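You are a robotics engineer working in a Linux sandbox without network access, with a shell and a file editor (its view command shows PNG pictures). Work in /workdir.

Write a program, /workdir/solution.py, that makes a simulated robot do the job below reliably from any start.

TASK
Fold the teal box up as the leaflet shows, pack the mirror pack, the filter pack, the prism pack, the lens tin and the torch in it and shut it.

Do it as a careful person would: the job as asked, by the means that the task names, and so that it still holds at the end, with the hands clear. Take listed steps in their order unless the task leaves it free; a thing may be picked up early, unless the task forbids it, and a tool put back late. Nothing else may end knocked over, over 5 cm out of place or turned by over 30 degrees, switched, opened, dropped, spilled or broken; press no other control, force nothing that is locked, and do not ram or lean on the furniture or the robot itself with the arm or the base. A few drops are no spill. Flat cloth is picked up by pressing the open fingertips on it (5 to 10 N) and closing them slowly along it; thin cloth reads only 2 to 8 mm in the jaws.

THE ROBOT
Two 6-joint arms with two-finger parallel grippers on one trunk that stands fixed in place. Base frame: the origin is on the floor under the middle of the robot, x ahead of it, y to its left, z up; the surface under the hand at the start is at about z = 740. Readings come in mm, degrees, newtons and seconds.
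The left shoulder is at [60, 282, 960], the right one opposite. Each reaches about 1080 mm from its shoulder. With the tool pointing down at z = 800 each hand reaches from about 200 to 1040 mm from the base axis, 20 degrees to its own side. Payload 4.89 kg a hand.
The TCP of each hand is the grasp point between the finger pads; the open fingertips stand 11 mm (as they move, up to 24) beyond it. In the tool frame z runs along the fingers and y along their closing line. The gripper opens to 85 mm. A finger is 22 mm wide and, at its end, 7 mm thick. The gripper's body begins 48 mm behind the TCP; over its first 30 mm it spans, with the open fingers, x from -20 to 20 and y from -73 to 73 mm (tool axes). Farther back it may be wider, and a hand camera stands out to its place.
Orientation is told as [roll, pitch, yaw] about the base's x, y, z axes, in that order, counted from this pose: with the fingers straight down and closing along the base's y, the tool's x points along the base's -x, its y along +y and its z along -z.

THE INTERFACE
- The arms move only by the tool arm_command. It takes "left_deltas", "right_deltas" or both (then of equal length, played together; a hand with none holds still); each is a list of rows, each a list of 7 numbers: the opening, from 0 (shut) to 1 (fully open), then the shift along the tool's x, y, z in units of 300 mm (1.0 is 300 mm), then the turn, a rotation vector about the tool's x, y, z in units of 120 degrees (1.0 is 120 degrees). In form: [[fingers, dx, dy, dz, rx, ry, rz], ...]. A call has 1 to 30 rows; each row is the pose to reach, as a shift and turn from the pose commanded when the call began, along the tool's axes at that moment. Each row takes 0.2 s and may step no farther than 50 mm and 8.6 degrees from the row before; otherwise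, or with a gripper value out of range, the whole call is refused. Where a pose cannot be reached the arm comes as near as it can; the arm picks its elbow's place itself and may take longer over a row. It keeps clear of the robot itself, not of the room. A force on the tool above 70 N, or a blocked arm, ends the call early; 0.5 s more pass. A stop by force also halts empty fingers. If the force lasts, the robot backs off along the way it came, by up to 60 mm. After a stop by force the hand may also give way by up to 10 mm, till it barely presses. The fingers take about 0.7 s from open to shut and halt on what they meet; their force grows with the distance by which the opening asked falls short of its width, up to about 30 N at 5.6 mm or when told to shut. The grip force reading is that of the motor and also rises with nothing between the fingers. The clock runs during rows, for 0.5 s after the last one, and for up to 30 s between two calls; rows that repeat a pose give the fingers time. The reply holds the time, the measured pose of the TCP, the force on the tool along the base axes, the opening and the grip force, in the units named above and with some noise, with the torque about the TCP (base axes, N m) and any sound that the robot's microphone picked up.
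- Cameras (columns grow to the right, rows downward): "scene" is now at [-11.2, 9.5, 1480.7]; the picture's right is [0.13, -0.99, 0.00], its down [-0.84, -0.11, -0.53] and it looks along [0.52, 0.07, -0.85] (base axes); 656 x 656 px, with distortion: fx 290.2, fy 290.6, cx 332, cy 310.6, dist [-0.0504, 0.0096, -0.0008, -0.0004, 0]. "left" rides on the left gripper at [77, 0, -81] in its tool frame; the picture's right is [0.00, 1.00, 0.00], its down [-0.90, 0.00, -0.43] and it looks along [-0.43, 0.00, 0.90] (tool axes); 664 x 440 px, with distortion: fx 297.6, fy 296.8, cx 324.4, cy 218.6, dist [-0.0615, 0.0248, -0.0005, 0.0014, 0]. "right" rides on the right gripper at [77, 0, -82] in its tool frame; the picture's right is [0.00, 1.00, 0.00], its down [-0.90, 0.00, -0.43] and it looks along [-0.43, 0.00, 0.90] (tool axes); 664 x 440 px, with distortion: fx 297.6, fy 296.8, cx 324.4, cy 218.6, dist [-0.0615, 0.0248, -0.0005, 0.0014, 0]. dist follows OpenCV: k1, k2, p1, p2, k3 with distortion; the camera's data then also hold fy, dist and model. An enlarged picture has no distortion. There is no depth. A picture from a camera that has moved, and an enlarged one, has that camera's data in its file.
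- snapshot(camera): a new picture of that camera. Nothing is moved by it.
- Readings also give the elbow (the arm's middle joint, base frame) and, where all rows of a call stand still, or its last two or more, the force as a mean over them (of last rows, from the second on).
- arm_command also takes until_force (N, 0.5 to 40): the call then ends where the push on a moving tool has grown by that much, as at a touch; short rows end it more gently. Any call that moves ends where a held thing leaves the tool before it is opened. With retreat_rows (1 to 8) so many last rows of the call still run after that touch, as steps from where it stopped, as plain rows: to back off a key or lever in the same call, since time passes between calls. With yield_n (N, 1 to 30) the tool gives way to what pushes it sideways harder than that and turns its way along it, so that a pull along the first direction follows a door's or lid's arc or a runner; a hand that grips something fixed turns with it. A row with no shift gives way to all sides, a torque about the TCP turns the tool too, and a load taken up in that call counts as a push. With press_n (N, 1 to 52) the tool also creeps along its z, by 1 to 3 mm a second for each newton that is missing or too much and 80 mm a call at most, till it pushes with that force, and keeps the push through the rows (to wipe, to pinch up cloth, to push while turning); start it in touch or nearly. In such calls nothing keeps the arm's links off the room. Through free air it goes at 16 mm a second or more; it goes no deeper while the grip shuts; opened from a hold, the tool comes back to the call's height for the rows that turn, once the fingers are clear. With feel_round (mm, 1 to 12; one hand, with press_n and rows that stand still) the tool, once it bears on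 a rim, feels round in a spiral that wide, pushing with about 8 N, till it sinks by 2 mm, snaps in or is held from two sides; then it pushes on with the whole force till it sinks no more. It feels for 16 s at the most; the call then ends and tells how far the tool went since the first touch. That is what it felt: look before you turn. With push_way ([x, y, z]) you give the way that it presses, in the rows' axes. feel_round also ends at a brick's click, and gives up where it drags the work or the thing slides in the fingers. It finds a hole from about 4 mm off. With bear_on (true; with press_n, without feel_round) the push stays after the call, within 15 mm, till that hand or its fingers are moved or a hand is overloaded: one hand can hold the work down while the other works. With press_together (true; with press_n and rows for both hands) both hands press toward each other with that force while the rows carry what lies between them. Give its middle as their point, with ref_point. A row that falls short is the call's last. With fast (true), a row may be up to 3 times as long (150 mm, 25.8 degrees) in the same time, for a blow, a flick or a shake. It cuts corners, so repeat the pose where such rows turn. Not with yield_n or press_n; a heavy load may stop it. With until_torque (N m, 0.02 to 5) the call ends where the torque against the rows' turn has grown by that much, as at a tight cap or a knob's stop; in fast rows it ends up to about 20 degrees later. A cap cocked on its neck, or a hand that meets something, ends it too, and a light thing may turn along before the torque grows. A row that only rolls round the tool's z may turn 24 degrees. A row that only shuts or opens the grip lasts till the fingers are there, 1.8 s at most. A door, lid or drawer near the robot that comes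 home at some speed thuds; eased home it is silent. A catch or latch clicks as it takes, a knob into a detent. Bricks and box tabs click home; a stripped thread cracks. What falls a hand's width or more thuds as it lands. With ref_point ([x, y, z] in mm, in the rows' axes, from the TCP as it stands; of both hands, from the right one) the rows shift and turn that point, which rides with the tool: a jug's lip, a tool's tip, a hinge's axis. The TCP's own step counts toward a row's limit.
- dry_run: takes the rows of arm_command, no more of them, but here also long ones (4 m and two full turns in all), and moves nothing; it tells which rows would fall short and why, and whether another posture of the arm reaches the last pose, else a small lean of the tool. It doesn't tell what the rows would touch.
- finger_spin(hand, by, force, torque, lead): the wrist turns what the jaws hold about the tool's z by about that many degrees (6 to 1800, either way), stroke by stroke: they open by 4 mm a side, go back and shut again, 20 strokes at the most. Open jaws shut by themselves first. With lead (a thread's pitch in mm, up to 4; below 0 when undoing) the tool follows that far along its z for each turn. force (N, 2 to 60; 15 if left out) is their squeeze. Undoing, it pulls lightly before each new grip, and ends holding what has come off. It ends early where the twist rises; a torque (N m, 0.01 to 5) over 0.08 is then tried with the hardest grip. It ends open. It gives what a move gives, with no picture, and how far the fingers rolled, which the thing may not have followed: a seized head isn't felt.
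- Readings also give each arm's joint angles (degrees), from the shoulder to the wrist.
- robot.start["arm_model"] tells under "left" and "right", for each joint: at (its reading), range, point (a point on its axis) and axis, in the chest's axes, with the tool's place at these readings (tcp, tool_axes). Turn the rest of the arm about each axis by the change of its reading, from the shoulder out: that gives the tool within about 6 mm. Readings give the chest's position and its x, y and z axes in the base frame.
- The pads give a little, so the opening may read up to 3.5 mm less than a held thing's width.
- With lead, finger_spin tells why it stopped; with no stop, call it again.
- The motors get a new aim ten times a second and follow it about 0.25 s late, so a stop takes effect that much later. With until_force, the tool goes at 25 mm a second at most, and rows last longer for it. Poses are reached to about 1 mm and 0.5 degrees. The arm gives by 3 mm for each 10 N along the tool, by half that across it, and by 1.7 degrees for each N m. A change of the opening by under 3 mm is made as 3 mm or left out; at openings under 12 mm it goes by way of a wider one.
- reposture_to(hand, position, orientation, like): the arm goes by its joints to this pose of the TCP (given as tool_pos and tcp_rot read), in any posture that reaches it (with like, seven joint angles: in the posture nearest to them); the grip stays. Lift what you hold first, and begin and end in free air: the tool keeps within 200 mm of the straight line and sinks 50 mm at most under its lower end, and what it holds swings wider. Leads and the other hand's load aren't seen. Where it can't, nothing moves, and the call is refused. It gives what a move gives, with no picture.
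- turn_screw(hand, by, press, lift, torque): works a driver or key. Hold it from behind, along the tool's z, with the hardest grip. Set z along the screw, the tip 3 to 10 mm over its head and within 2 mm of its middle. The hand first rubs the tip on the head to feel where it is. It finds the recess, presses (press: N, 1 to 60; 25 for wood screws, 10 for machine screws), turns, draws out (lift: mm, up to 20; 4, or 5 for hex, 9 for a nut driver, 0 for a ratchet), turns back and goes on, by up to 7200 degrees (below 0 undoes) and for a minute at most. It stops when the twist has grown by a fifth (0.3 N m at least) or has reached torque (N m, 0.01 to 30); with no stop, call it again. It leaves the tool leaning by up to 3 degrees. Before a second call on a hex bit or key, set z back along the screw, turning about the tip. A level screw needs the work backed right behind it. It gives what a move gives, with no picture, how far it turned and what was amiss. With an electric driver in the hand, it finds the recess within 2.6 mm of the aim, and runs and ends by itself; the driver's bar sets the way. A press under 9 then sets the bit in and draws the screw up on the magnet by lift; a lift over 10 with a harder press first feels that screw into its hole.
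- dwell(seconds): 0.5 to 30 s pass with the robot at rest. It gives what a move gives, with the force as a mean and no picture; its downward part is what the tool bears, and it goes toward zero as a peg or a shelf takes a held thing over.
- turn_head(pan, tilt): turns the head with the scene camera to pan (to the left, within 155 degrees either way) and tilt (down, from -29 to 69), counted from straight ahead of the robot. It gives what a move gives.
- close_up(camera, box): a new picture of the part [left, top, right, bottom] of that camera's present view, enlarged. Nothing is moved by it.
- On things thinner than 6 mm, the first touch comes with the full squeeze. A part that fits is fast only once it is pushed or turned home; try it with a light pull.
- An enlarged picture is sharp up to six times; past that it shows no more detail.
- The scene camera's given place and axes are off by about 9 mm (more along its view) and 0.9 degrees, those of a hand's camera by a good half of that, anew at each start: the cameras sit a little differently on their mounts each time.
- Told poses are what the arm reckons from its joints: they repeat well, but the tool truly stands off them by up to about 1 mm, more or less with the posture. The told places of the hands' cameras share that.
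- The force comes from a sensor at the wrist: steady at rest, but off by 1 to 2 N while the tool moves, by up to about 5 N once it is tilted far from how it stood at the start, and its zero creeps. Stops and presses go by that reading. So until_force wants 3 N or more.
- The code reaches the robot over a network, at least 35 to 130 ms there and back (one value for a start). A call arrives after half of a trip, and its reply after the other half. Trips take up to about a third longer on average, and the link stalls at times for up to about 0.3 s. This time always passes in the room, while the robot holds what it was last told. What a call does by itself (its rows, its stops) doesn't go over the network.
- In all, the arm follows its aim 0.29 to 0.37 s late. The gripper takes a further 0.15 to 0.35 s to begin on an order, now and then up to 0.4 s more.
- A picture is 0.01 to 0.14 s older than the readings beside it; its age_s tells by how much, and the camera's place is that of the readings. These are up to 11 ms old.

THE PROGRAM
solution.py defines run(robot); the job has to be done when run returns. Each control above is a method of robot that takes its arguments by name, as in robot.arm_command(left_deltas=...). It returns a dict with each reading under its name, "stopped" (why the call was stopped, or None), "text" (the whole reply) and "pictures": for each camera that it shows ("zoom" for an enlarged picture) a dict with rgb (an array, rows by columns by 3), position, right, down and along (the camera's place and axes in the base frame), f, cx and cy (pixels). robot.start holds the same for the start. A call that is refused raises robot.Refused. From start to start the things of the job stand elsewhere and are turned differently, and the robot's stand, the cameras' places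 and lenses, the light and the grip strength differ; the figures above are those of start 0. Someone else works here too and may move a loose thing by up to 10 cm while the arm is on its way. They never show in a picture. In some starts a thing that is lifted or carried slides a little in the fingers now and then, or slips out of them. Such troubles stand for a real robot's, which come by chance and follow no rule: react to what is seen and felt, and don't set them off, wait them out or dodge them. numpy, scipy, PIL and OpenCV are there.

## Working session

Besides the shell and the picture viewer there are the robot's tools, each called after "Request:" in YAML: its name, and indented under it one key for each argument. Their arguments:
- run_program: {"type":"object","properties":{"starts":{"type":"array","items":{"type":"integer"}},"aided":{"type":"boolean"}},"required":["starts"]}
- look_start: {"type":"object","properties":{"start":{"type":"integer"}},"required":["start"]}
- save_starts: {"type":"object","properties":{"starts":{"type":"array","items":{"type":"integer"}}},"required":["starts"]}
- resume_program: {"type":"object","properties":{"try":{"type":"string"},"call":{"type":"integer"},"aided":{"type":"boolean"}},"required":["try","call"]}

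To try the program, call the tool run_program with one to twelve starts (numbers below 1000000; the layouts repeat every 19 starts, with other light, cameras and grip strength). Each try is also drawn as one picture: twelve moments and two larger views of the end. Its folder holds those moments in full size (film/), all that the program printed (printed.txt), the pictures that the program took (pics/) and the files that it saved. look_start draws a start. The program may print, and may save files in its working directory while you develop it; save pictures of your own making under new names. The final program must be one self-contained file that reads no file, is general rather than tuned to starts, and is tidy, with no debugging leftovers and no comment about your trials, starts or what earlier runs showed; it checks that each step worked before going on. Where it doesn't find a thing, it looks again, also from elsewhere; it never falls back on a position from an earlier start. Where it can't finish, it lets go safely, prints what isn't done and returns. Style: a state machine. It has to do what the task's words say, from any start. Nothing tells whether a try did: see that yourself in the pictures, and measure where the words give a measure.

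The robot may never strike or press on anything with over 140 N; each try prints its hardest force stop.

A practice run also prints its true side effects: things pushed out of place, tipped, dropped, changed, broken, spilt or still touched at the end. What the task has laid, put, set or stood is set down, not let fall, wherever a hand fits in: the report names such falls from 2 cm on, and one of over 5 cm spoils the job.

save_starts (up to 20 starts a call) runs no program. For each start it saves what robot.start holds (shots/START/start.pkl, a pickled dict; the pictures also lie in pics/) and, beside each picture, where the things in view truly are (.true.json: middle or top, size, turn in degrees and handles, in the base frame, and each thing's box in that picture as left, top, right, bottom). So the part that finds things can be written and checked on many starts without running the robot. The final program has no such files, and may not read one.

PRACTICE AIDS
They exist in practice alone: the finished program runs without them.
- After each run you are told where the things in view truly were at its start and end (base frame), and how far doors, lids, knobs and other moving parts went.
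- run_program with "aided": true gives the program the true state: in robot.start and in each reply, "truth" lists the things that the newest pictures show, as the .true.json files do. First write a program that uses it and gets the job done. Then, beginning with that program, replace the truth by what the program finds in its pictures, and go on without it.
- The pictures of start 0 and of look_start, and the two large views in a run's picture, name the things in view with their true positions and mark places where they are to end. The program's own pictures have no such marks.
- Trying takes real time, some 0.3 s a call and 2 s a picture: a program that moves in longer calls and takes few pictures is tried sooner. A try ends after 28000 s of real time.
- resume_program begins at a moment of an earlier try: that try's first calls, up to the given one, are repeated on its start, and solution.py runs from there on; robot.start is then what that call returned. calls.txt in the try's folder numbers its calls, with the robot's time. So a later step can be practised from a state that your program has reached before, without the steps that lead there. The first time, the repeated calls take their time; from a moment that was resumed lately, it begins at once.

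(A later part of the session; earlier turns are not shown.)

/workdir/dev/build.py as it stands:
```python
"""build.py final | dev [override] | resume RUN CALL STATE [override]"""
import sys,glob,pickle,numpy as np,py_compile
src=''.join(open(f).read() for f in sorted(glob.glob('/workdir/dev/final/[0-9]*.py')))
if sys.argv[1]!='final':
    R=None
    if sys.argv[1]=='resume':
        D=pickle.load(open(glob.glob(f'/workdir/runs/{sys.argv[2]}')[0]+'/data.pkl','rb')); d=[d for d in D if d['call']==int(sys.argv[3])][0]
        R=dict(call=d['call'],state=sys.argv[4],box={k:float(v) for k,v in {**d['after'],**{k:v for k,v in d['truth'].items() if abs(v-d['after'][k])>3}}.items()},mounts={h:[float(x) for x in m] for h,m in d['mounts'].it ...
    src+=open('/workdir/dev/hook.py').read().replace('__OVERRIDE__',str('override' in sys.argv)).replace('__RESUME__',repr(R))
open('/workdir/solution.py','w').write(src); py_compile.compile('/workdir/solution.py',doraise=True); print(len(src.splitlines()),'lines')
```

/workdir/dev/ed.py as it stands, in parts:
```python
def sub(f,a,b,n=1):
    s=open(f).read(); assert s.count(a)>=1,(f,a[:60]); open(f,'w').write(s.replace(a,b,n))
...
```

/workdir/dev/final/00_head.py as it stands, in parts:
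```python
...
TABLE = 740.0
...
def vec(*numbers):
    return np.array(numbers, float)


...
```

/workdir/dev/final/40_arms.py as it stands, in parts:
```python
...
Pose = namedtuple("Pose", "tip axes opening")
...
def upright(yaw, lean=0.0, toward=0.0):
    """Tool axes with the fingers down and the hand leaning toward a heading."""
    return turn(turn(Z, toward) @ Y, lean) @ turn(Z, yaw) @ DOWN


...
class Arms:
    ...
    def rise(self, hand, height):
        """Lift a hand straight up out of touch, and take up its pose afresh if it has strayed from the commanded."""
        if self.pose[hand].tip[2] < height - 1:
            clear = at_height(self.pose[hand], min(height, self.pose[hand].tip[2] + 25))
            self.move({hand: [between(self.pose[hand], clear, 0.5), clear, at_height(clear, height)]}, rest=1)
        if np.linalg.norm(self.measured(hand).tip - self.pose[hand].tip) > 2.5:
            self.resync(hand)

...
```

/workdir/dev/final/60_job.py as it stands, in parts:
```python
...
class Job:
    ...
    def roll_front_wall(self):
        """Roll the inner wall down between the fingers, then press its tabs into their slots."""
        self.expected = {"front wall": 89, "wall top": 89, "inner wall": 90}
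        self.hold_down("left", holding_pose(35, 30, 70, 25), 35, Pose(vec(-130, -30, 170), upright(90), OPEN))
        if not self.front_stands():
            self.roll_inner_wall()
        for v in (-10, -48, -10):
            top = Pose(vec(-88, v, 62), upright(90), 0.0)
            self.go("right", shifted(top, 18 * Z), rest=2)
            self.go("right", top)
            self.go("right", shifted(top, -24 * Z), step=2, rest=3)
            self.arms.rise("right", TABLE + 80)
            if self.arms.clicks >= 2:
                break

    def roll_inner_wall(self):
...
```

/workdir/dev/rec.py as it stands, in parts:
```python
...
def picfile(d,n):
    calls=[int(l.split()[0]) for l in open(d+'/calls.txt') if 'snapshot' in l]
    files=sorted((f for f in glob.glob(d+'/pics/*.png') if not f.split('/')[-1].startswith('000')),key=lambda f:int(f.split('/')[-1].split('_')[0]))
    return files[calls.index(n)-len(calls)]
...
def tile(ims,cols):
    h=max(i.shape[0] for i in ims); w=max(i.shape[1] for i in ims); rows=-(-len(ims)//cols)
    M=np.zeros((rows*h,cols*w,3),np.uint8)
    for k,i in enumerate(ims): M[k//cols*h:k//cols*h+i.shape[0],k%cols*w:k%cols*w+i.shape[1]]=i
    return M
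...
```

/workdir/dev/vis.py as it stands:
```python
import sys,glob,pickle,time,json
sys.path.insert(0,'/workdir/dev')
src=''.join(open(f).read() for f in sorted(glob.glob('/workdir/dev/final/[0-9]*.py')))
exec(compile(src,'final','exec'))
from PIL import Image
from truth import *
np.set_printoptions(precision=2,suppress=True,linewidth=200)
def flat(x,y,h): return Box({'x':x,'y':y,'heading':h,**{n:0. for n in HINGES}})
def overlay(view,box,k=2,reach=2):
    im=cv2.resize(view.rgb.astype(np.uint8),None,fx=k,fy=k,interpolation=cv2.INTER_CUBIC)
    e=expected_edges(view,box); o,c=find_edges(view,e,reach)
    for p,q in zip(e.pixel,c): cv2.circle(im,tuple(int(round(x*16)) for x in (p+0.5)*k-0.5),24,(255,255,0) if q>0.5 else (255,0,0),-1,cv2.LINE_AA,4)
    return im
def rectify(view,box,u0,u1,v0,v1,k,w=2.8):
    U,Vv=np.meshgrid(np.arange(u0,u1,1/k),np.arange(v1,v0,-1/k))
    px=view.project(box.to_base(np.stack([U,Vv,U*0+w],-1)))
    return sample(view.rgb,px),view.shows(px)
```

```bash
cd /workdir && sed -n 381,800p dev/final/60_job.py
```

```text
    def pinch(self, pose):
        """Close the left hand on a panel of the lid."""
        self.travel("left", backed(pose, 55))
        self.go("left", backed(pose, 35))
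        if self.arms.touch("left", self.placed(pose), 6.0):
            raise Trouble("a finger has met the panel's edge")
        if not 1.5 < self.arms.grip("left", 0.0) < 6:
            raise Trouble("the panel is not in the fingers")

    def unpinch(self):
        self.arms.grip("left", 30.0)
        self.arms.move({"left": [backed(self.arms.pose["left"], 75)]})

    def raise_back_wall(self):
        """Swing the back wall upright by the lid's left wing."""
        wall, lid = self.box["back wall"], self.box["lid"]
        self.expected = {"back wall": 41, "lid": lid + 3, "left wing": 14}
        self.hold_under_lid()
        self.pinch(wing_pinch("left", wall, lid, 15, 44.0, 45))
        self.go("left", *(wing_pinch("left", angle, lid, 15, 0.0, 45) for angle in np.linspace(wall, 90, 14)), rest=1)
        self.arms.wait(SETTING_TIME)
        self.go("left", *(wing_pinch("left", angle, lid + 4, 15, 0.0, 45) for angle in range(80, 39, -10)))
        self.unpinch()

    def fold_wing(self):
        side = min(HANDS, key=lambda side: self.box[f"{side} wing"] > 58)
        wall, lid, start = self.box["back wall"], self.box["lid"], self.box[f"{side} wing"]
        slant = 45 if side == "left" else 50
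        self.expected = {"back wall": wall, "lid": lid, f"{side} wing": 70}
        self.hold_under_lid()
        self.pinch(wing_pinch(side, wall, lid, start, 50.0, slant))
        self.go("left", *(wing_pinch(side, wall, lid, angle, 0.0, slant) for angle in np.linspace(start, 128, 9)), rest=1)
        self.arms.wait(3)
        self.go("left", *(wing_pinch(side, wall, lid, angle, 0.0, slant) for angle in (110, 90, 70)))
        self.unpinch()

    def fold_flap(self):
        """Roll the flap inward; the lid is let down meanwhile, to keep the wrist in its range."""
        wall, lid, start = self.box["back wall"], self.box["lid"], self.box["flap"]
        self.expected = {"back wall": 34, "lid": 24, "flap": 73}

        def rolled(angle, lowered):
            return flap_pinch(wall + (25 - wall) * lowered, lid + (12.5 - lid) * lowered, angle, 0.0)

        self.hold_under_lid()
        self.pinch(flap_pinch(wall, lid, start, 50.0))
        self.go("left", *(rolled(start + (125 - start) * part, part) for part in np.linspace(0, 1, 8)), rest=1)
        self.arms.wait(SETTING_TIME)
        self.go("left", rolled(110, 0.88), rolled(90, 0.7), rolled(74, 0.3))
        self.unpinch()

    # ------------------------------------------------------------------------ packing

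    def unpacked(self):
        return [name for name in GOODS if name not in self.packed]

    def search_good(self, name):
        """Look for a good over the tray, then round it and round the box."""
        for x, y in ((400, -110), (530, -110), (400, 100), (300, -60), (430, -300), (400, 290), (300, 150)):
            view = self.view_from("right", vec(x, y, TABLE + 280), 0)
            sighting = find_good(view, GOODS[name], vec(x + 20, y, TRAY), 280)
            if sighting:
                return sighting._replace(middle=resting_point(view, sighting))
        raise Trouble(f"the {name} is not in sight")

    def take(self, name, sighting, by_its_ends):
        """Pick a good up after a last look from right over it; returns how it lay."""
        for _ in range(4):
            good, aimed = sighting.good, sighting
            heading = self.box["heading"] if aimed.heading is None else aimed.heading
            span = good.length if by_its_ends else good.width
            yaw = 10 + wrap(heading + 90 * by_its_ends - 10, 180)
            grasp = fingers_at(aimed.middle + (good.height - 12) * Z, upright(yaw), span)._replace(opening=span + 16)
            self.arms.travel("right", shifted(grasp, 55 * Z), grasp.tip[2] + 55)
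            sighting = find_good(self.view("right"), GOODS[name], aimed.middle, 25)
            if not sighting:
                raise Trouble(f"the {name} is not where it was")
            turned = 0 if sighting.heading is None else wrap(sighting.heading - heading, 180)
            if np.linalg.norm(sighting.middle - aimed.middle) < 2.5 and abs(turned) < 3 and sighting.good == good:
                break
        self.misses[name] += 1
        if self.arms.touch("right", shifted(grasp, sighting.middle - aimed.middle)):
            raise Trouble(f"the fingers don't get round the {name}")
        if self.arms.grip("right", 0.0) < LEAST_WIDTH:
            raise Trouble(f"the {name} is not in the fingers")
        self.misses[name] = 0
        return sighting

    def carry(self, pose):
        self.arms.move({"right": [pose]}, step=25, swing=6, rest=1)
        if self.arms.opening("right") < LEAST_WIDTH:
            raise Trouble("a good has slipped out of the fingers")

    def set_down(self, pose):
        """Lower a good till it stands, and open the fingers."""
        self.arms.touch("right", shifted(pose, -7 * Z))
        self.arms.grip("right", self.arms.opening("right") + 7)

    def pack_good(self):
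        """Carry the next good low over the table, lift it over the wall and set it down on its spot.

        One that the fingers didn't get round is taken by its ends and first laid on the free table.
        """
        name = self.unpacked()[0]
        by_its_ends = self.misses[name] % 2 == 1
        self.park("left")
        sighting = self.astray.get(name) or self.search_good(name)
        if self.is_on_spot(sighting):
            self.packed.add(name)
            return
        foot, _, good = self.take(name, sighting, by_its_ends)
        grasp = self.arms.pose["right"]
        hold = grasp.tip[2] - foot[2]
        low, high = TABLE + hold + 35, TABLE + hold + 60
        from_outside = self.box.to_box(foot)[1] < -HALF_WIDTH
        self.carry(at_height(grasp, low if from_outside else high))
        if by_its_ends:
            free = self.placed(Pose(vec(0, -155, hold), upright(90), 0.0))
            self.carry(at_height(free, self.arms.pose["right"].tip[2]))
            self.set_down(free)
            return
        if from_outside:
            self.carry(at_height(self.placed(Pose(vec(good.spot[0], -135, 0), upright(0), 0.0)), low))
        spot = self.aim_at_spot(good, hold)
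        self.carry(at_height(self.arms.pose["right"], high))
        self.carry(at_height(spot, high))
        self.set_down(spot)

    def aim_at_spot(self, good, hold):
        """The pose that puts a good on its spot, by how the box stands and how the good sits in the fingers."""
        self.confirm("right")
        pose = self.arms.pose["right"]
        foot = pose.tip - hold * Z
        held = find_good(self.view("right"), good, foot, 15) or Sighting(foot, None, good)
        askew = 0 if held.heading is None else np.clip(wrap(held.heading - wrist_yaw("right", pose), 180), -12, 12)
        slid = np.clip((held.middle - foot) @ pose.axes[:, 0], -12, 12)
        spot = self.placed(Pose(vec(*good.spot, CARD + hold), upright(-askew), 0.0))
        return shifted(spot, -slid * spot.axes[:, 0])

    # ------------------------------------------------------------------------ shutting

    def lid_angle(self):
        return self.box["back wall"] + self.box["lid"]

    def is_shut(self):
        return self.lid_angle() > 175 and self.box["flap"] > 45

    def guide_wings_in(self):
        """Bring the lid over with a hand on each corner, pressing the wings in so that they enter the box."""
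        def corner(side, wall, lid, wing):
            slant = np.interp(wall + lid, (48, 66, 86, 104, 118, 128, 136), (68, 60, 45, 30, 15, 5, 0))
            return wing_corner(side, wall, lid, wing, slant, np.interp(wall + lid, (48, 104), (100, 120)))

        wall, lid = min(self.box["back wall"] - 2, 60), min(self.box["lid"] - 8, 44)
        self.expected = {"back wall": 88, "lid": 64, "left wing": 88, "right wing": 88}
        self.travel("left", shifted(corner("left", wall, lid, 40), 65 * Y))
        self.go("left", corner("left", wall, lid, 58), step=20)
        stages = [stage for stage in ((40, 26), (50, 36), (60, 44)) if sum(stage) >= wall + lid]
        self.go("left", *(corner("left", *stage, 58) for stage in stages), step=15, rest=1)
        self.travel("right", shifted(corner("right", 58, 42, 40), -45 * Y), 200)
        self.go("right", corner("right", 60, 44, 58), step=20, rest=1)
        try:
            for stage in ((62, 45), (70, 48), (76, 52), (80, 56), (83, 60), (85, 65), (86, 70)):
                self.go_both([corner(side, *stage, 94) for side in HANDS], step=7, rest=1)
                if max(np.linalg.norm(self.arms.force(hand)) for hand in HANDS) > 20:
                    raise Trouble("a wing has caught on a side")
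            self.go_both([corner(side, 86, 74, 86) for side in HANDS], step=6, rest=1)
        finally:
            self.arms.move({hand: [backed(self.arms.pose[hand], 50)] for hand in HANDS}, step=20)

    def tuck_flap(self):
        """With the left hand behind the box, tuck the flap behind the front wall and press the lid down."""
        wall, lid = self.box["back wall"], self.box["lid"]
        self.expected = {"back wall": 88, "lid": 92, "flap": 88}
        self.travel("left", back_stop_pose(120, 110))
        self.go("left", back_stop_pose(115, 36))
        self.go("left", back_stop_pose(HALF_LENGTH + CARD / 2 + 36 * cos_sin(wall)[0] + 1, 36), step=5, rest=1)
        if wall + lid < 168:
            start = flap_corner(wall - 2, lid - 2, 55)
            self.travel("right", backed(start, 45), 180)
            self.go("right", start, step=15, rest=1)
            for stage in ((68, 80), (68, 95), (68, 108), (74, 106), (78, 106), (80.5, 106), (80.5, 88)):
                self.go("right", flap_corner(90, *stage), step=6, rest=1)
                if np.linalg.norm(self.arms.force("right")) > 20:
                    break
            self.arms.move({"right": [backed(self.arms.pose["right"], 45)]}, step=20)
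        press = Pose(vec(-65, 0, 54), upright(90, 20, -100), 0.0)
        self.travel("right", shifted(press, 45 * Z), 110)
        self.arms.touch("right", self.placed(press), 14.0)
        self.arms.wait(2)
        self.arms.rise("right", TABLE + 110)
        self.go("left", back_stop_pose(112, 40), step=5)


# ---------------------------------------------------------------------------- the state machine

class State(Enum):
    FIND_BLANK = "finding the blank"
    FIRST_SIDE = "raising the first side"
    SECOND_SIDE = "raising the second side"
    EARS = "folding the ears in"
    FRONT_WALL = "raising the front wall"
    ROLL = "rolling the front wall in and locking its tabs"
    LID = "lifting the lid"
    BACK_WALL = "raising the back wall"
    WINGS = "folding the wings"
    FLAP = "folding the flap"
    PACK = "packing the goods"
    WINGS_IN = "guiding the wings into the box"
    FLAP_IN = "tucking the flap in and shutting the lid"


# What a state does, how often it may do so, where the box has to stand for it and how to tell that it is done.
Rule = namedtuple("Rule", "action attempts place is_done")
RULES = {
    State.FIND_BLANK: Rule(Job.find_blank, 4, None, lambda job: bool(job.table_views)),
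    State.FIRST_SIDE: Rule(Job.raise_first_side, 6, None, lambda job: max(job.box[side] for side in SIDES) > 72),
    State.SECOND_SIDE: Rule(Job.raise_second_side, 8, Job.second_side_place, lambda job: min(job.box[side] for side in SIDES) > 72),
    State.EARS: Rule(Job.fold_ears, 8, lambda job: FOLDING_PLACE, lambda job: not job.open_ears()),
    State.FRONT_WALL: Rule(Job.raise_front_wall, 6, lambda job: FOLDING_PLACE, lambda job: job.box["front wall"] > 30),
    State.ROLL: Rule(Job.roll_front_wall, 5, lambda job: FOLDING_PLACE, Job.front_is_locked),
    State.LID: Rule(Job.lift_lid, 8, lambda job: PACKING_PLACE, lambda job: job.lid_angle() > 14),
    State.BACK_WALL: Rule(Job.raise_back_wall, 5, lambda job: PACKING_PLACE, lambda job: job.box["back wall"] > 26),
    State.WINGS: Rule(Job.fold_wing, 7, lambda job: PACKING_PLACE, lambda job: min(job.box[wing] for wing in WINGS) > 58),
    State.FLAP: Rule(Job.fold_flap, 5, lambda job: PACKING_PLACE, lambda job: job.box["flap"] > 58),
    State.PACK: Rule(Job.pack_good, 20, lambda job: PACKING_PLACE, lambda job: not job.unpacked()),
    State.WINGS_IN: Rule(Job.guide_wings_in, 4, lambda job: PACKING_PLACE, lambda job: job.lid_angle() > 138),
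    State.FLAP_IN: Rule(Job.tuck_flap, 4, None, Job.is_shut),
}


def attempt(job, action, *arguments):
    """Run an action; where it goes wrong, say why and free the hands."""
    try:
        action(job, *arguments)
        return True
    except (Trouble, job.robot.Refused) as trouble:
        print(f"{action.__name__}: {trouble}")
    try:
        job.let_go()
    except (Trouble, job.robot.Refused) as trouble:
        print(f"let_go: {trouble}")
    return False


def step(job, state):
    """Do a state's action once, or first bring the box to its place; then look at what came of it."""
    rule = RULES[state]
    if rule.place and not job.is_at(rule.place(job)):
        attempt(job, Job.slide_box, rule.place(job))
    else:
        attempt(job, rule.action)
    return state is State.FIND_BLANK or any(attempt(job, Job.inspect) for _ in range(2))


def run(robot):
    job, attempts = Job(robot), Counter()
    pending = list(State)
    while pending:
        state = pending[0]
        if RULES[state].is_done(job):
            pending.pop(0)
            continue
        attempts[state] += 1
        if attempts[state] > RULES[state].attempts or not step(job, state):
            break
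    for hand in HANDS if job.box else ():
        attempt(job, Job.park, hand)
    print("Not done: " + "; ".join(state.value for state in pending) if pending else "The box is packed and shut.")
```

```bash
cd /workdir && cat dev/hook.py && for s in 16 3 2 1 11 5; do echo "--- $s"; awk '/^== roll_front_wall/{f=1} /^== slide_box/{if(f){exit}} f' runs/044_start$s/log.txt | tail -14 | cut -c1-200; done
```

```text
# ================= DEV HOOK (not part of the final program) =================
import builtins, pickle, time, traceback
_LOG=open('log.txt','w')
def print(*a): _LOG.write(' '.join(str(x) for x in a)+'\n'); _LOG.flush()
OVERRIDE=__OVERRIDE__; VERBOSE=True; RESUME=__RESUME__
_KEYS=('t:','left_','right_','chest','head pan','left joints allow','right joints allow')
_REN={'left lid wing':'left wing','right lid wing':'right wing','lid flap':'flap'}
_AB=lambda n:''.join(w[0] for w in n.split()) if ' ' in n else n
_fm=lambda v:','.join(f'{x:.1f}' for x in v)
class _Spy:
    def __init__(s,r): s._r=r; s.start=r.start; s.Refused=r.Refused; s.n=RESUME['call'] if RESUME else 0; s.T={}; s.things={}; s.job=None; s.t=0; s.take(r.start)
    def take(s,r):
        s.t=r.get('t',s.t); s.fresh={}
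        for t in r.get('truth') or []:
            n=t['name']; s.things[n]=t
            if n=='teal box': s.T.update(x=t['centre'][0],y=t['centre'][1],heading=wrap(t['yaw']+90))
            elif 'now' in t: k=_REN.get(n[9:],n[9:]); s.T[k]=s.fresh[k]=t['now']
    def __getattr__(s,name):
        def call(**kw):
            r=getattr(s._r,name)(**kw); s.n+=1; s.take(r)
            for p in r.get('pictures',{}).values(): p['n']=s.n
            x=' / '.join(l for l in r['text'].split('\n') if l.strip() and not l.startswith(_KEYS))
            if name in('arm_command','dwell') and s.job and s.job.box:
                b=s.job.box; o=f'    #{s.n} {s.t:.0f}s'
                for h in HANDS:
                    F=vec(*r[h+'_wrist_force'])
                    if h+'_deltas' in kw or np.linalg.norm(F)>3:
                        R=Rotation.from_euler('xyz',r[h+'_tcp_rot'],degrees=True).as_matrix()@DOWN
                        o+=f" {h[0].upper() if h+'_deltas' in kw else h[0]} {_fm(b.to_box(r[h+'_tool_pos']+TIP*R[:,2]))} F {_fm(F@b.axes)} g{r[h+'_opening']:.0f}/{r[h+'_finger_force']:.0f} |"
                o+=' '+' '.join(f'{_AB(k)}={s.fresh[k]:.0f}' for k in s.job.expected if k in s.fresh)
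                o+=f" @{s.T.get('x',0):.0f},{s.T.get('y',0):.0f}"
                print(o+(' !! '+x[:130] if x else ''))
            elif name=='dry_run': print(f'    #{s.n} dry_run',x[:300])
            return r
        return call
_DATA=[]
def _pack(views): return [(v.camera,{k:x for k,x in v.picture.items() if k!='rgb'}) for v in views]
def _truth(job): return Box({**job.box,**job.robot.T})
def _diff(job,keys):
    T=job.robot.T
    return ' '.join(f"{_AB(k)}={job.box[k]:.1f}"+(f"({job.box[k]-T[k]:+.1f})" if k in T else '') for k in keys)
_seen=[]
_view=Job.view
def view(job,camera):
    v=_view(job,camera); _seen.append(v); return v
Job.view=view
def _record(job,kind,before,expected):
    _DATA.append(dict(kind=kind,before=dict(before or {}),expected=expected,after=dict(job.box or {}),truth=dict(job.robot.T),things=dict(job.robot.things),views=_pack(_seen),mounts=dict(job.mounts),call=job.robot.n,
        packed=set(job.packed),poses={h:tuple(p) for h,p in job.arms.pose.items()}))
    pickle.dump(_DATA,open('data.pkl','wb'))
def _wrap(name):
    f=getattr(Job,name)
    def g(job,*a):
        before,expected=job.box,dict(job.expected); _seen.clear(); t0=time.process_time()
        try: return f(job,*a)
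        except Trouble as e:
            if not (OVERRIDE and job.robot.T and name in('inspect','confirm')): raise
            print('  OVERRIDDEN',e); job.box=_truth(job) if name=='inspect' else job.box; job.expected={} if name=='inspect' else job.expected
        finally:
            _record(job,name,before,expected)
            if job.box:
                T=job.robot.T; off=[k for k in job.box if k in T and abs(job.box[k]-T[k])>(2 if k in PLACE else 6 if k in('front wall','wall top','inner wall') or 'ear' in k else 4)]
                keys=PLACE+[k for k in HINGES if k in expected and name=='inspect' or k in off and name=='inspect']
                print(f'  {name.upper()} #{job.robot.n} {job.robot.t:.0f}s cpu{time.process_time()-t0:.1f}',_diff(job,keys),'agree',_fm([100*agreement([v],job.box).mean() for v in _seen if v.camera!='scene']),
                      'OFF '+','.join(map(_AB,off)) if off and name=='inspect' else '',sorted(k[:4] for k in job.packed) if job.packed and name=='inspect' else '',list(job.astray) or '')
                if name=='find_blank': print('  mounts',{h:_fm(m) for h,m in job.mounts.items()})
                if OVERRIDE and name=='inspect': job.box=job.box.changed({k:T[k] for k in off})
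    g.__name__=name; setattr(Job,name,g)
for _n in ('inspect','confirm','find_blank'): _wrap(_n)
RULES[State.FIND_BLANK]=RULES[State.FIND_BLANK]._replace(action=Job.find_blank)
_find_good=find_good; _JOB=[]
def find_good(view,good,near,reach):
    r=_find_good(view,good,near,reach); n=[k for k in GOODS if GOODS[k].spot==good.spot][0]; t=_JOB[0].robot.things.get(n) if _JOB else None
    if reach!=75 or r and np.abs(r.middle-near).max()<80: print(('    # ' if reach==75 else '')+f"  GOOD {n} pic{view.picture.get('n')} reach {reach}:",r and (_fm(r.middle),r.heading and round(float(r.heading),1),'' if r.good==GOODS[n] else 'SIDE'),'truth',t and (t['centre'],t['yaw']))
    return r
_attempt=attempt
def attempt(job,action,*a):
    if action.__name__!='inspect': print(f'== {action.__name__} {a or ""} #{job.robot.n} {job.robot.t:.0f}s')
    return _attempt(job,action,*a)
_init=Job.__init__
def init(job,robot):
    _init(job,robot); robot.job=job; _JOB.append(job)
    if RESUME:
        job.box=Box(RESUME['box']); job.mounts={h:np.array(m) for h,m in RESUME['mounts'].items()}; job.packed=set(RESUME['packed'])
        job.table_views=[job.view('left')]
        for st in list(State)[:[s.name for s in State].index(RESUME['state'])]: RULES[st]=RULES[st]._replace(is_done=lambda job:True)
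Job.__init__=init
_run=run
def run(robot):
    try: _run(_Spy(robot))
    except Exception: print(traceback.format_exc())
    L=open('log.txt').read().splitlines()
    builtins.print(' '.join(l.split()[1] for l in L if l.startswith('== '))[:0],L[-1][:200])
--- 16
    #186 455s l 36.1,30.7,6.9 F -5.3,-0.1,35.5 g0/30 | R -88.7,-9.5,13.9 F 2.9,-1.0,7.2 g9/26 | fw=90 wt=72 iw=108 @521,288
    #187 455s l 36.1,30.7,6.9 F -5.1,-0.5,36.1 g0/30 | R -88.7,-9.4,13.9 F 3.0,0.7,7.7 g9/26 | fw=90 wt=72 iw=108 @521,288
    #188 457s l 36.1,30.6,6.9 F -5.2,-0.5,36.0 g0/30 | R -88.7,-9.3,13.6 F -0.1,-0.4,0.0 g35/0 | fw=90 wt=76 iw=103 @521,288
    #189 459s l 36.2,30.6,6.9 F -4.6,-0.6,35.6 g0/30 | R -89.8,-9.8,86.5 F -0.2,-0.6,0.1 g35/0 | fw=90 wt=77 iw=102 @522,288
    #190 460s l 36.2,30.6,6.9 F -5.0,-0.5,35.9 g0/30 | R -90.3,-10.1,81.3 F -0.1,-0.6,0.2 g0/29 | fw=90 wt=77 iw=102 @522,288
    #191 461s l 36.3,30.6,6.8 F -4.8,-0.6,35.7 g0/29 | R -90.1,-10.0,63.1 F -0.0,-0.6,-0.1 g0/29 | fw=90 wt=77 iw=102 @522,288
    #192 465s l 36.3,30.7,6.7 F -3.8,0.2,34.4 g0/30 | R -89.0,-9.7,49.8 F -1.8,-7.2,21.2 g0/30 | fw=90 wt=84 iw=95 @522,288 !! heard: click, click
    #193 466s l 36.5,30.7,6.7 F -4.3,-0.6,36.0 g0/30 | R -89.9,-9.7,81.1 F -0.0,-0.6,0.0 g0/30 | fw=89 wt=84 iw=95 @522,288
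    #194 468s l 36.5,30.7,6.7 F -4.4,-0.5,35.7 g0/30 | R -89.3,-10.3,131.0 F 0.4,-0.3,0.2 g0/29 | fw=89 wt=84 iw=95 @522,288
    #195 470s l 36.5,30.8,6.8 F -5.2,-0.6,36.0 g0/30 | R -86.6,-348.7,189.9 F -0.0,-0.2,0.3 g85/0 | fw=89 wt=84 iw=95 @522,288
    #196 473s L 35.3,29.8,226.4 F 0.5,0.4,-1.1 g0/32 | fw=89 wt=84 iw=95 @522,288
    #197 474s L 130.8,25.0,239.9 F 0.3,0.1,-0.3 g85/0 | wt=84 @522,288
    #199 478s L 23.0,0.9,239.9 F 0.1,-0.0,0.0 g85/0 | fw=89 wt=84 iw=95 @522,288
  INSPECT #200 478s cpu0.2 x=521.6(-0.4) y=287.0(-1.0) heading=0.8(-0.2) fw=88.5(-0.9) wt=88.2(+4.1) iw=90.0(-5.0) agree 91.3,88.8   
--- 3
    #180 438s l 36.6,30.6,6.5 F -4.9,0.2,35.4 g0/28 | R -86.1,-9.8,12.8 F 3.5,-1.1,9.2 g9/20 | fw=90 wt=71 iw=109 @521,293
    #181 439s l 36.6,30.6,6.5 F -4.8,-0.0,35.5 g0/28 | R -86.1,-9.7,12.7 F 3.3,-1.6,9.5 g9/20 | fw=90 wt=71 iw=109 @521,293
    #182 441s l 36.6,30.6,6.5 F -4.6,-0.2,35.5 g0/28 | R -86.0,-9.4,12.6 F -0.4,-0.5,-0.1 g34/0 | fw=90 wt=77 iw=102 @521,293
    #183 443s l 36.7,30.6,6.5 F -4.6,0.1,35.7 g0/28 | R -88.4,-9.5,84.4 F -0.0,-0.6,0.0 g34/0 | fw=90 wt=78 iw=101 @521,293
    #184 444s l 36.7,30.6,6.5 F -4.4,0.1,35.5 g0/28 | R -88.2,-9.7,79.9 F 0.1,-0.4,0.1 g0/27 | fw=90 wt=78 iw=101 @521,293
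    #185 445s l 36.8,30.6,6.5 F -4.4,0.1,35.8 g0/28 | R -88.6,-9.5,61.5 F -0.5,-0.7,0.9 g0/27 | fw=90 wt=78 iw=101 @521,293
    #186 449s l 36.8,30.7,6.5 F -3.3,0.6,34.3 g0/28 | R -87.3,-9.5,49.8 F -2.1,-5.8,24.2 g0/28 | fw=90 wt=84 iw=95 @521,293 !! heard: click, click
    #187 450s l 36.9,30.7,6.5 F -3.9,-0.1,35.4 g0/28 | R -88.7,-9.5,79.7 F -0.4,-0.5,-0.3 g0/27 | fw=89 wt=84 iw=95 @521,293
    #188 452s l 36.9,30.7,6.5 F -3.7,-0.0,35.6 g0/28 | R -88.7,-9.8,129.4 F -0.4,-0.4,-0.6 g0/27 | fw=89 wt=84 iw=95 @522,293
    #189 454s l 37.0,30.7,6.5 F -4.0,0.3,35.4 g0/28 | R -84.9,-351.7,190.5 F -0.6,0.3,0.5 g85/0 | fw=89 wt=84 iw=95 @522,293
    #190 457s L 37.2,28.1,227.4 F 1.1,0.4,-2.0 g0/31 | fw=89 wt=84 iw=95 @522,293
    #191 459s L 130.2,24.2,239.3 F -0.7,0.4,-0.4 g85/0 | wt=84 @522,293
    #193 462s L 22.1,0.2,239.5 F 0.2,-0.1,-0.4 g85/0 | fw=89 wt=84 iw=95 @522,293
  INSPECT #194 462s cpu0.2 x=520.4(-1.6) y=293.8(+0.8) heading=0.8(-0.2) fw=89.0(-0.4) wt=88.2(+3.8) iw=90.0(-4.7) agree 93.5,88.4   
--- 2
    #181 439s l 35.5,30.2,6.9 F -7.3,-2.4,34.7 g0/17 | R -87.6,-9.6,13.3 F 11.1,1.8,7.7 g9/17 | fw=90 wt=71 iw=110 @521,292
    #182 440s l 35.6,30.2,6.9 F -7.0,-2.2,34.0 g0/17 | R -87.5,-9.6,13.3 F 0.8,0.2,8.4 g9/16 | fw=90 wt=71 iw=109 @521,292
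    #183 443s l 35.8,30.3,6.9 F -6.7,-2.5,34.1 g0/17 | R -87.4,-9.2,13.0 F -0.3,0.3,0.3 g34/0 | fw=90 wt=74 iw=104 @521,292
    #184 445s l 35.8,30.3,6.9 F -6.6,-2.5,34.4 g0/17 | R -88.1,-9.5,84.7 F 0.4,0.6,0.1 g34/0 | fw=90 wt=75 iw=104 @522,292
    #185 447s l 35.8,30.3,6.9 F -6.3,-2.1,34.1 g0/17 | R -87.5,-10.0,80.1 F 0.7,1.2,0.8 g0/22 | fw=90 wt=75 iw=104 @522,292
    #186 448s l 35.8,30.3,6.9 F -6.3,-2.3,34.3 g0/17 | R -87.8,-9.4,61.8 F 0.5,1.0,0.5 g0/21 | fw=90 wt=75 iw=104 @522,292
    #187 451s l 36.0,30.4,6.9 F -5.1,-1.3,32.8 g0/17 | R -86.3,-9.7,50.2 F -2.2,-6.0,24.2 g0/17 | fw=90 wt=87 iw=92 @522,292 !! heard: click, click
    #188 453s l 36.1,30.4,6.9 F -5.7,-2.2,34.3 g0/17 | R -87.5,-10.2,79.8 F 0.6,0.4,0.2 g0/22 | fw=89 wt=87 iw=92 @522,292
    #189 454s l 36.1,30.5,6.8 F -5.9,-3.1,36.9 g0/18 | R -88.1,-10.0,129.5 F 0.5,0.5,0.4 g0/22 | fw=89 wt=87 iw=92 @522,292
    #190 457s l 36.2,30.5,6.9 F -5.5,-2.1,33.8 g0/17 | R -82.7,-351.6,187.9 F -0.1,0.9,0.7 g85/0 | fw=89 wt=87 iw=92 @522,293
    #191 459s L 35.1,29.9,226.7 F 0.1,-0.1,-0.5 g0/20 | fw=89 wt=87 iw=92 @522,293
    #192 461s L 131.4,24.9,240.0 F -0.8,0.0,0.1 g85/0 | wt=87 @522,293
    #194 464s L 23.4,0.6,240.5 F -0.6,0.5,-0.3 g85/0 | fw=89 wt=87 iw=92 @522,293
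  INSPECT #195 464s cpu0.2 x=520.8(-1.2) y=292.7(-0.3) heading=0.2(+0.2) fw=89.0(-0.4) wt=87.9(+0.7) iw=90.0(-2.0) agree 94.7,89.6   
--- 1
    #181 446s l 35.9,30.1,6.9 F -5.0,-0.2,35.2 g0/13 | R -87.7,-10.0,11.9 F 6.4,-1.7,4.9 g9/11 | fw=90 wt=74 iw=107 @519,289
    #182 447s l 35.9,30.2,6.9 F -4.8,0.1,35.2 g0/13 | R -87.7,-10.0,11.9 F 1.1,-1.2,5.4 g9/12 | fw=90 wt=74 iw=106 @519,289
    #183 449s l 36.0,30.2,6.9 F -4.9,-0.2,35.1 g0/13 | R -87.4,-10.4,11.8 F -0.1,0.0,-0.3 g34/0 | fw=90 wt=75 iw=104 @519,289
    #184 451s l 36.0,30.2,6.9 F -4.7,0.0,35.2 g0/12 | R -88.2,-10.0,85.2 F -0.6,0.7,-0.6 g34/0 | fw=90 wt=76 iw=103 @519,289
    #185 452s l 36.1,30.2,6.9 F -4.5,0.1,35.1 g0/13 | R -87.8,-10.1,80.5 F -0.3,0.6,0.2 g0/19 | fw=90 wt=76 iw=103 @519,289
    #186 453s l 36.1,30.2,6.9 F -4.5,0.1,35.4 g0/13 | R -87.8,-10.3,62.3 F -0.2,0.0,-0.1 g0/18 | fw=90 wt=76 iw=103 @519,289
    #187 457s l 36.3,30.3,6.8 F -3.4,0.7,33.6 g0/13 | R -86.5,-10.2,50.5 F -0.7,-7.5,24.6 g0/13 | fw=90 wt=88 iw=91 @519,289 !! heard: click, click
    #188 458s l 36.3,30.3,6.9 F -4.1,0.3,34.8 g0/13 | R -87.9,-10.4,80.2 F 0.1,0.7,0.1 g0/19 | fw=89 wt=88 iw=91 @519,289
    #189 460s l 36.4,30.3,6.9 F -4.3,0.3,35.2 g0/13 | R -88.6,-10.0,130.2 F -0.8,0.3,-1.0 g0/18 | fw=89 wt=88 iw=91 @519,289
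    #190 462s l 36.4,30.3,6.9 F -4.1,0.1,34.7 g0/13 | R -80.7,-349.1,190.0 F -1.4,0.2,-0.3 g85/0 | fw=89 wt=88 iw=91 @519,289
    #191 465s L 34.6,28.6,227.3 F 1.3,1.3,0.4 g0/18 | fw=89 wt=88 iw=91 @519,289
    #192 467s L 130.9,25.6,240.1 F 0.2,0.8,1.1 g85/0 | wt=88 @519,289
    #194 471s L 23.3,0.4,240.3 F 0.6,0.6,1.3 g85/0 | fw=89 wt=88 iw=91 @519,289
  INSPECT #195 471s cpu0.2 x=518.8(-0.2) y=289.2(+0.2) heading=0.3(+0.3) fw=89.0(-0.4) wt=88.1(-0.2) iw=90.0(-0.8) agree 95.0,88.6   
--- 11
    #196 479s l 36.0,30.4,7.1 F -5.6,-2.7,35.5 g0/14 | R -87.7,-9.4,11.9 F 10.3,2.4,4.8 g9/9 | fw=90 wt=72 iw=108 @518,289
    #197 480s l 36.0,30.4,7.1 F -4.8,-2.5,34.9 g0/13 | R -87.6,-9.4,11.8 F 0.3,-1.6,6.9 g9/9 | fw=90 wt=74 iw=106 @518,289
    #198 482s l 36.1,30.4,7.1 F -4.8,-2.6,35.4 g0/13 | R -87.4,-9.0,11.5 F 0.3,-0.6,0.0 g34/0 | fw=90 wt=75 iw=104 @518,289
    #199 484s l 36.1,30.4,7.1 F -4.9,-2.3,35.2 g0/13 | R -88.5,-9.3,84.1 F -0.1,-0.2,-0.4 g34/0 | fw=90 wt=76 iw=103 @518,289
    #200 486s l 36.3,30.4,7.1 F -4.5,-2.6,35.0 g0/13 | R -87.9,-9.8,78.8 F 0.1,-0.2,0.1 g0/18 | fw=90 wt=76 iw=103 @518,289
    #201 487s l 36.3,30.4,7.1 F -4.5,-2.5,35.3 g0/14 | R -87.6,-9.8,60.6 F -0.4,-0.2,0.1 g0/18 | fw=90 wt=76 iw=103 @518,289
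    #202 490s l 36.4,30.6,7.1 F -3.5,-1.8,33.9 g0/13 | R -86.8,-9.9,50.6 F -0.0,-4.9,26.1 g0/13 | fw=90 wt=88 iw=91 @518,289 !! heard: click, click
    #203 492s l 36.5,30.5,7.1 F -4.3,-2.5,35.2 g0/14 | R -88.0,-9.2,79.0 F -0.1,-0.2,-0.8 g0/18 | fw=89 wt=88 iw=91 @518,289
    #204 493s l 36.4,30.5,7.1 F -4.3,-2.3,35.2 g0/13 | R -87.9,-9.9,128.9 F 0.3,-0.2,-0.5 g0/18 | fw=89 wt=88 iw=91 @518,289
    #205 496s l 36.5,30.5,7.1 F -4.3,-1.5,35.0 g0/13 | R -76.0,-350.1,187.7 F -0.4,0.3,0.1 g85/0 | fw=89 wt=88 iw=91 @518,289
    #206 499s L 35.5,29.8,227.7 F 1.3,0.3,-0.4 g0/17 | fw=89 wt=88 iw=91 @518,289
    #207 500s L 131.1,24.4,240.0 F 0.7,0.6,0.5 g85/0 |  @518,289
    #209 504s L 22.3,0.3,238.9 F 1.0,0.8,0.4 g85/0 | fw=89 wt=88 iw=91 @518,289
  INSPECT #210 504s cpu0.2 x=518.0(+0.0) y=288.8(-0.2) heading=-0.2(-0.2) fw=88.8(-0.6) wt=88.2(-0.1) iw=90.0(-0.8) agree 93.8,89.6   
--- 5
    #195 463s l 33.7,29.9,6.8 F -6.1,-1.5,36.1 g0/11 | R -87.5,-9.6,13.5 F 10.3,-1.5,5.8 g9/12 | fw=90 wt=71 iw=109 @519,290
    #196 464s l 33.8,29.9,6.8 F -7.5,-2.4,36.2 g0/11 | R -87.4,-9.6,13.4 F 1.2,-2.5,8.1 g9/12 | fw=90 wt=72 iw=108 @519,290
    #197 467s l 33.9,30.0,6.8 F -6.9,-2.5,36.7 g0/12 | R -87.3,-9.8,12.8 F -0.6,0.2,-0.3 g34/0 | fw=90 wt=76 iw=103 @519,290
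    #198 469s l 34.0,30.0,6.8 F -6.9,-2.4,36.2 g0/11 | R -87.3,-9.5,84.4 F -0.5,0.0,0.0 g34/0 | fw=90 wt=76 iw=102 @519,290
    #199 470s l 34.0,30.0,6.8 F -6.8,-2.3,35.8 g0/11 | R -87.4,-9.6,80.0 F -0.7,0.1,0.4 g0/17 | fw=90 wt=76 iw=102 @519,290
    #200 471s l 34.1,30.0,6.8 F -7.2,-2.5,36.8 g0/12 | R -87.9,-9.6,61.1 F -0.4,0.4,0.1 g0/17 | fw=90 wt=77 iw=102 @519,290
    #201 474s l 34.1,30.1,6.7 F -5.8,-1.5,34.5 g0/11 | R -85.7,-9.7,50.8 F -0.9,-7.1,25.7 g0/11 | fw=90 wt=89 iw=90 @519,290 !! heard: click, click
    #202 476s l 34.2,30.1,6.7 F -6.5,-2.5,35.9 g0/11 | R -87.4,-9.9,79.4 F 0.1,0.1,-0.6 g0/17 | fw=89 wt=89 iw=90 @519,290
    #203 477s l 34.2,30.1,6.7 F -6.1,-1.8,36.0 g0/11 | R -87.3,-9.9,129.6 F -0.2,0.6,-0.3 g0/16 | fw=89 wt=89 iw=90 @519,290
    #204 480s l 34.3,30.2,6.7 F -5.7,-2.4,35.3 g0/11 | R -78.6,-349.7,189.7 F -0.5,0.2,0.1 g85/0 | fw=89 wt=89 iw=90 @520,290
    #205 482s L 33.0,29.3,227.7 F 0.8,-0.1,0.5 g0/17 | fw=89 wt=89 iw=90 @520,290
    #206 484s L 131.4,24.2,240.4 F -0.5,0.1,-0.2 g85/0 |  @520,290
    #208 488s L 23.2,-0.1,240.3 F -0.1,0.3,0.1 g85/0 | fw=89 wt=89 iw=90 @520,290
  INSPECT #209 488s cpu0.2 x=519.4(-0.6) y=289.3(-0.7) heading=0.1(+0.1) fw=88.9(-0.5) wt=88.2(-0.8) iw=90.0(-0.2) agree 94.6,90.0   
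```

```bash
cd /workdir && cat dev/ed.py && python3 - <<'E'
exec(open('dev/ed.py').read())
sub(J,'''        for v in (-10, -48, -10):
            top = Pose(vec(-88, v, 62), upright(90), 0.0)
''','''        for u, v in ((-87, -10), (-85.5, -48), (-84, -10)):
            top = Pose(vec(u, v, 62), upright(90), 0.0)
''')
sub(J,'''            self.arms.rise("right", TABLE + 80)
            if self.arms.clicks >= 2:
                break
''','''            self.arms.rise("right", TABLE + 80)
''')
E
python3 dev/build.py dev && awk 'length>120{print FILENAME": "FNR": "length}' dev/final/*.py; sed -n 365,385p runs/044_start16/log.txt | cut -c1-200; grep -n "GOOD\|^==" runs/044_start16/log.txt | grep -v "^[0-9]*:    #" | tail -32 | cut -c1-170
```

```text
def sub(f,a,b,n=1):
    s=open(f).read(); assert s.count(a)>=1,(f,a[:60]); open(f,'w').write(s.replace(a,b,n))
def cut(f,a,b,new):
    s=open(f).read(); i=s.index(a); j=s.index(b,i); open(f,'w').write(s[:i]+new+s[j:])
HD,MO,V,G,A,P,J=(f'/workdir/dev/final/{n}.py' for n in '00_head 10_model 20_vision 30_goods 40_arms 50_poses 60_job'.split()); H='/workdir/dev/hook.py'
1498 lines
dev/final/60_job.py: 109: 122
dev/final/60_job.py: 247: 121
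dev/final/60_job.py: 304: 122
dev/final/60_job.py: 411: 122
dev/final/60_job.py: 597: 132
dev/final/60_job.py: 603: 122
  GOOD filter pack pic367 reach 280: None truth ([391.0, -70.0, 752.0], -9.0)
    #368 850s R -49.5,-192.7,279.8 F -0.2,-0.5,-0.6 g85/0 |  @444,295
  GOOD filter pack pic369 reach 280: ('390.4,-72.3,744.0', 171.8, '') truth ([391.0, -70.0, 752.0], -9.0)
    #370 853s R -63.8,-365.1,62.8 F -0.2,-0.3,-0.1 g53/0 |  @444,295
  GOOD filter pack pic371 reach 25: ('391.9,-69.7,744.0', 172.0, '') truth ([391.0, -70.0, 752.0], -9.0)
    #372 855s R -61.5,-362.3,62.9 F -0.4,-1.0,-0.4 g53/0 |  @444,295
  GOOD filter pack pic373 reach 25: ('391.9,-69.9,744.0', 172.3, '') truth ([391.0, -70.0, 752.0], -9.0)
    #374 858s R -62.1,-361.9,7.7 F -0.4,-0.7,0.2 g53/0 |  @444,295
    #375 860s R -62.1,-361.9,7.8 F -0.6,-0.8,-0.1 g0/26 |  @444,295
pack_good: the filter pack is not in the fingers
    #376 862s L 12.9,274.9,235.7 F 0.2,0.3,0.4 g85/0 |  @444,295
    #377 863s R -62.2,-362.2,52.4 F -0.6,-0.6,-0.4 g0/25 |  @444,295
    #378 865s L 12.7,274.7,251.6 F 0.0,0.3,0.4 g85/0 |  @444,295
    #379 866s L 13.9,275.3,190.4 F -0.3,-0.1,0.5 g85/0 |  @444,295
    #380 868s R -61.9,-362.9,130.4 F -0.2,-0.5,-0.5 g0/26 |  @444,295
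    #381 871s R -13.0,-354.6,190.2 F -0.7,-0.3,-0.7 g85/0 |  @444,295
    #382 872s L 13.1,275.9,262.1 F 0.0,0.2,0.5 g85/0 |  @444,295
    #383 876s L 68.6,25.0,262.4 F 0.4,0.6,0.2 g85/0 |  @444,295
    #385 879s L 22.4,-0.4,262.4 F 0.6,0.1,0.7 g85/0 |  @444,295
    #   GOOD mirror pack pic386 reach 75: ('493.9,329.8,742.8', 1.8, '') truth ([493.0, 330.0, 752.0], 2.0)
  INSPECT #386 879s cpu0.3 x=443.9(-0.1) y=293.9(-1.1) heading=1.6(+0.6) agree 82.9,87.3  ['mirr'] 
386:== pack_good  #386 879s
390:  GOOD filter pack pic390 reach 280: None truth ([313.0, -46.0, 752.0], -6.0)
392:  GOOD filter pack pic392 reach 280: None truth ([313.0, -46.0, 752.0], -6.0)
394:  GOOD filter pack pic394 reach 280: ('311.0,-48.3,744.0', -5.7, '') truth ([313.0, -46.0, 752.0], -6.0)
396:  GOOD filter pack pic396 reach 25: ('311.5,-42.7,744.0', 174.2, '') truth ([313.0, -46.0, 752.0], -6.0)
398:  GOOD filter pack pic398 reach 25: ('311.7,-43.3,744.0', -4.7, '') truth ([313.0, -46.0, 752.0], -6.0)
414:== pack_good  #413 925s
418:  GOOD filter pack pic417 reach 280: ('446.4,138.0,744.0', 0.7, '') truth ([449.0, 136.0, 748.0], 2.0)
420:  GOOD filter pack pic419 reach 25: ('450.5,136.6,740.0', 1.7, '') truth ([449.0, 136.0, 748.0], 2.0)
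422:  GOOD filter pack pic421 reach 25: ('450.3,136.4,740.0', 2.0, '') truth ([449.0, 136.0, 748.0], 2.0)
428:  GOOD filter pack pic427 reach 15: None truth ([403.0, 157.0, 784.0], 2.0)
444:== pack_good  #440 970s
448:  GOOD prism pack pic444 reach 280: ('287.5,-140.6,744.0', -9.3, '') truth ([289.0, -140.0, 755.0], -9.0)
450:  GOOD prism pack pic446 reach 25: ('290.0,-139.7,744.0', -7.7, '') truth ([289.0, -140.0, 755.0], -9.0)
452:  GOOD prism pack pic448 reach 25: ('289.7,-139.7,744.0', 172.2, '') truth ([289.0, -140.0, 755.0], -9.0)
458:  GOOD prism pack pic454 reach 15: ('449.8,158.3,775.0', -3.8, '') truth ([451.0, 160.0, 781.0], 2.0)
476:== pack_good  #467 1016s
480:  GOOD lens tin pic471 reach 280: ('376.0,-153.0,744.0', None, '') truth ([378.0, -154.0, 753.0], -9.0)
482:  GOOD lens tin pic473 reach 25: ('378.0,-152.0,744.0', None, '') truth ([378.0, -154.0, 753.0], -9.0)
488:  GOOD lens tin pic479 reach 15: ('509.8,160.6,775.0', None, '') truth ([503.0, 160.0, 785.0], -9.0)
507:== pack_good  #492 1061s
510:  GOOD lens tin pic495 reach 25: ('491.1,262.0,742.8', None, '') truth ([492.0, 262.0, 752.0], -9.0)
515:  GOOD lens tin pic500 reach 15: ('494.1,263.0,800.0', None, '') truth ([492.0, 262.0, 810.0], -9.0)
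535:== pack_good  #513 1098s
539:  GOOD torch pic517 reach 280: ('318.4,-233.3,744.0', 171.5, '') truth ([320.0, -231.0, 753.0], -9.0)
541:  GOOD torch pic519 reach 25: ('320.7,-230.6,744.0', -8.1, '') truth ([320.0, -231.0, 753.0], -9.0)
543:  GOOD torch pic521 reach 25: ('320.7,-230.7,744.0', -8.0, '') truth ([320.0, -231.0, 753.0], -9.0)
549:  GOOD torch pic527 reach 15: ('409.1,159.0,775.0', 2.6, '') truth ([408.0, 158.0, 785.0], 1.0)
570:== guide_wings_in  #540 1144s
592:== tuck_flap  #562 1185s
618:== park ('left',) #588 1231s
620:== park ('right',) #589 1234s
```

```bash
cd /workdir && ls runs/044_start16/pics | sed -n 1,400p | grep -E "png" | tr '\n' ' ' | cut -c1-1500; sed -n 1,40p dev/rec.py
```

```text
000_left.png 000_right.png 000_scene.png 001_scene.png 006_left.png 008_left.png 014_left.png 020_right.png 023_right.png 025_right.png 038_left.png 065_left.png 068_left.png 070_left.png 083_left.png 086_left.png 092_left.png 115_left.png 118_left.png 124_right.png 146_left.png 148_left.png 154_left.png 177_left.png 179_left.png 184_right.png 205_left.png 207_left.png 212_right.png 237_left.png 239_left.png 241_left.png 251_left.png 253_left.png 258_left.png 278_left.png 280_left.png 285_left.png 302_left.png 304_left.png 309_left.png 326_left.png 328_left.png 334_left.png 352_left.png 354_left.png 359_left.png 376_left.png 378_left.png 383_right.png 385_right.png 387_right.png 389_right.png 391_right.png 396_right.png 397_right.png 409_left.png 411_left.png 415_right.png 417_right.png 419_right.png 421_right.png 423_right.png 434_left.png 437_left.png 441_right.png 443_right.png 445_right.png 447_right.png 449_right.png 463_left.png 465_left.png 469_right.png 471_right.png 473_right.png 478_right.png 479_right.png 490_left.png 492_left.png 497_right.png 499_right.png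 501_right.png 506_right.png 507_right.png 518_left.png 520_left.png 524_right.png 527_right.png 532_right.png 533_right.png 544_left.png 546_left.png 549_right.png 553_right.png 554_right.png 566_left.png 568_left.png 572_right.png 574_right.png 576_right.png 581_right.png 582_right.png 594_left.png 596_left.png 616_left.png 618_left.png 643_left.png 645_left.png 
exec(open('/workdir/dev/vis.py').read())
def records(run):
    d=glob.glob(f'/workdir/runs/{run}')[0]; return d,pickle.load(open(d+'/data.pkl','rb'))
def picfile(d,n):
    calls=[int(l.split()[0]) for l in open(d+'/calls.txt') if 'snapshot' in l]
    files=sorted((f for f in glob.glob(d+'/pics/*.png') if not f.split('/')[-1].startswith('000')),key=lambda f:int(f.split('/')[-1].split('_')[0]))
    return files[calls.index(n)-len(calls)]
def views_of(d,r):
    out=[]
    for cam,p in r['views']:
        f=picfile(d,p['n'])
        out.append(View(cam,{**p,'rgb':np.array(Image.open(f).convert('RGB'))},r['mounts'].get(cam,np.zeros(6))))
    return out
def tile(ims,cols):
    h=max(i.shape[0] for i in ims); w=max(i.shape[1] for i in ims); rows=-(-len(ims)//cols)
    M=np.zeros((rows*h,cols*w,3),np.uint8)
    for k,i in enumerate(ims): M[k//cols*h:k//cols*h+i.shape[0],k%cols*w:k%cols*w+i.shape[1]]=i
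    return M
if __name__=='__main__' and len(sys.argv)>2 and sys.argv[0].endswith('rec.py'):
    d,D=records(sys.argv[1]); ims=[]
    for r in D:
        if str(r['call']) in sys.argv[2:]:
            ims+=[overlay(v,Box(r['after']),k=1.3) for v in views_of(d,r) if v.camera!='scene']
    Image.fromarray(tile(ims,2)).save('/tmp/m.png')
```

```bash
cd /workdir && python3 - <<'E'
import sys
sys.argv=['x']
exec(open('dev/rec.py').read())
d='runs/044_start16'
ims=[np.array(Image.open(picfile(d,n)).convert('RGB')) for n in (367,369,390,392)]
Image.fromarray(tile(ims,2)).save('/tmp/m.png')
E
```

```text
(no output)
```

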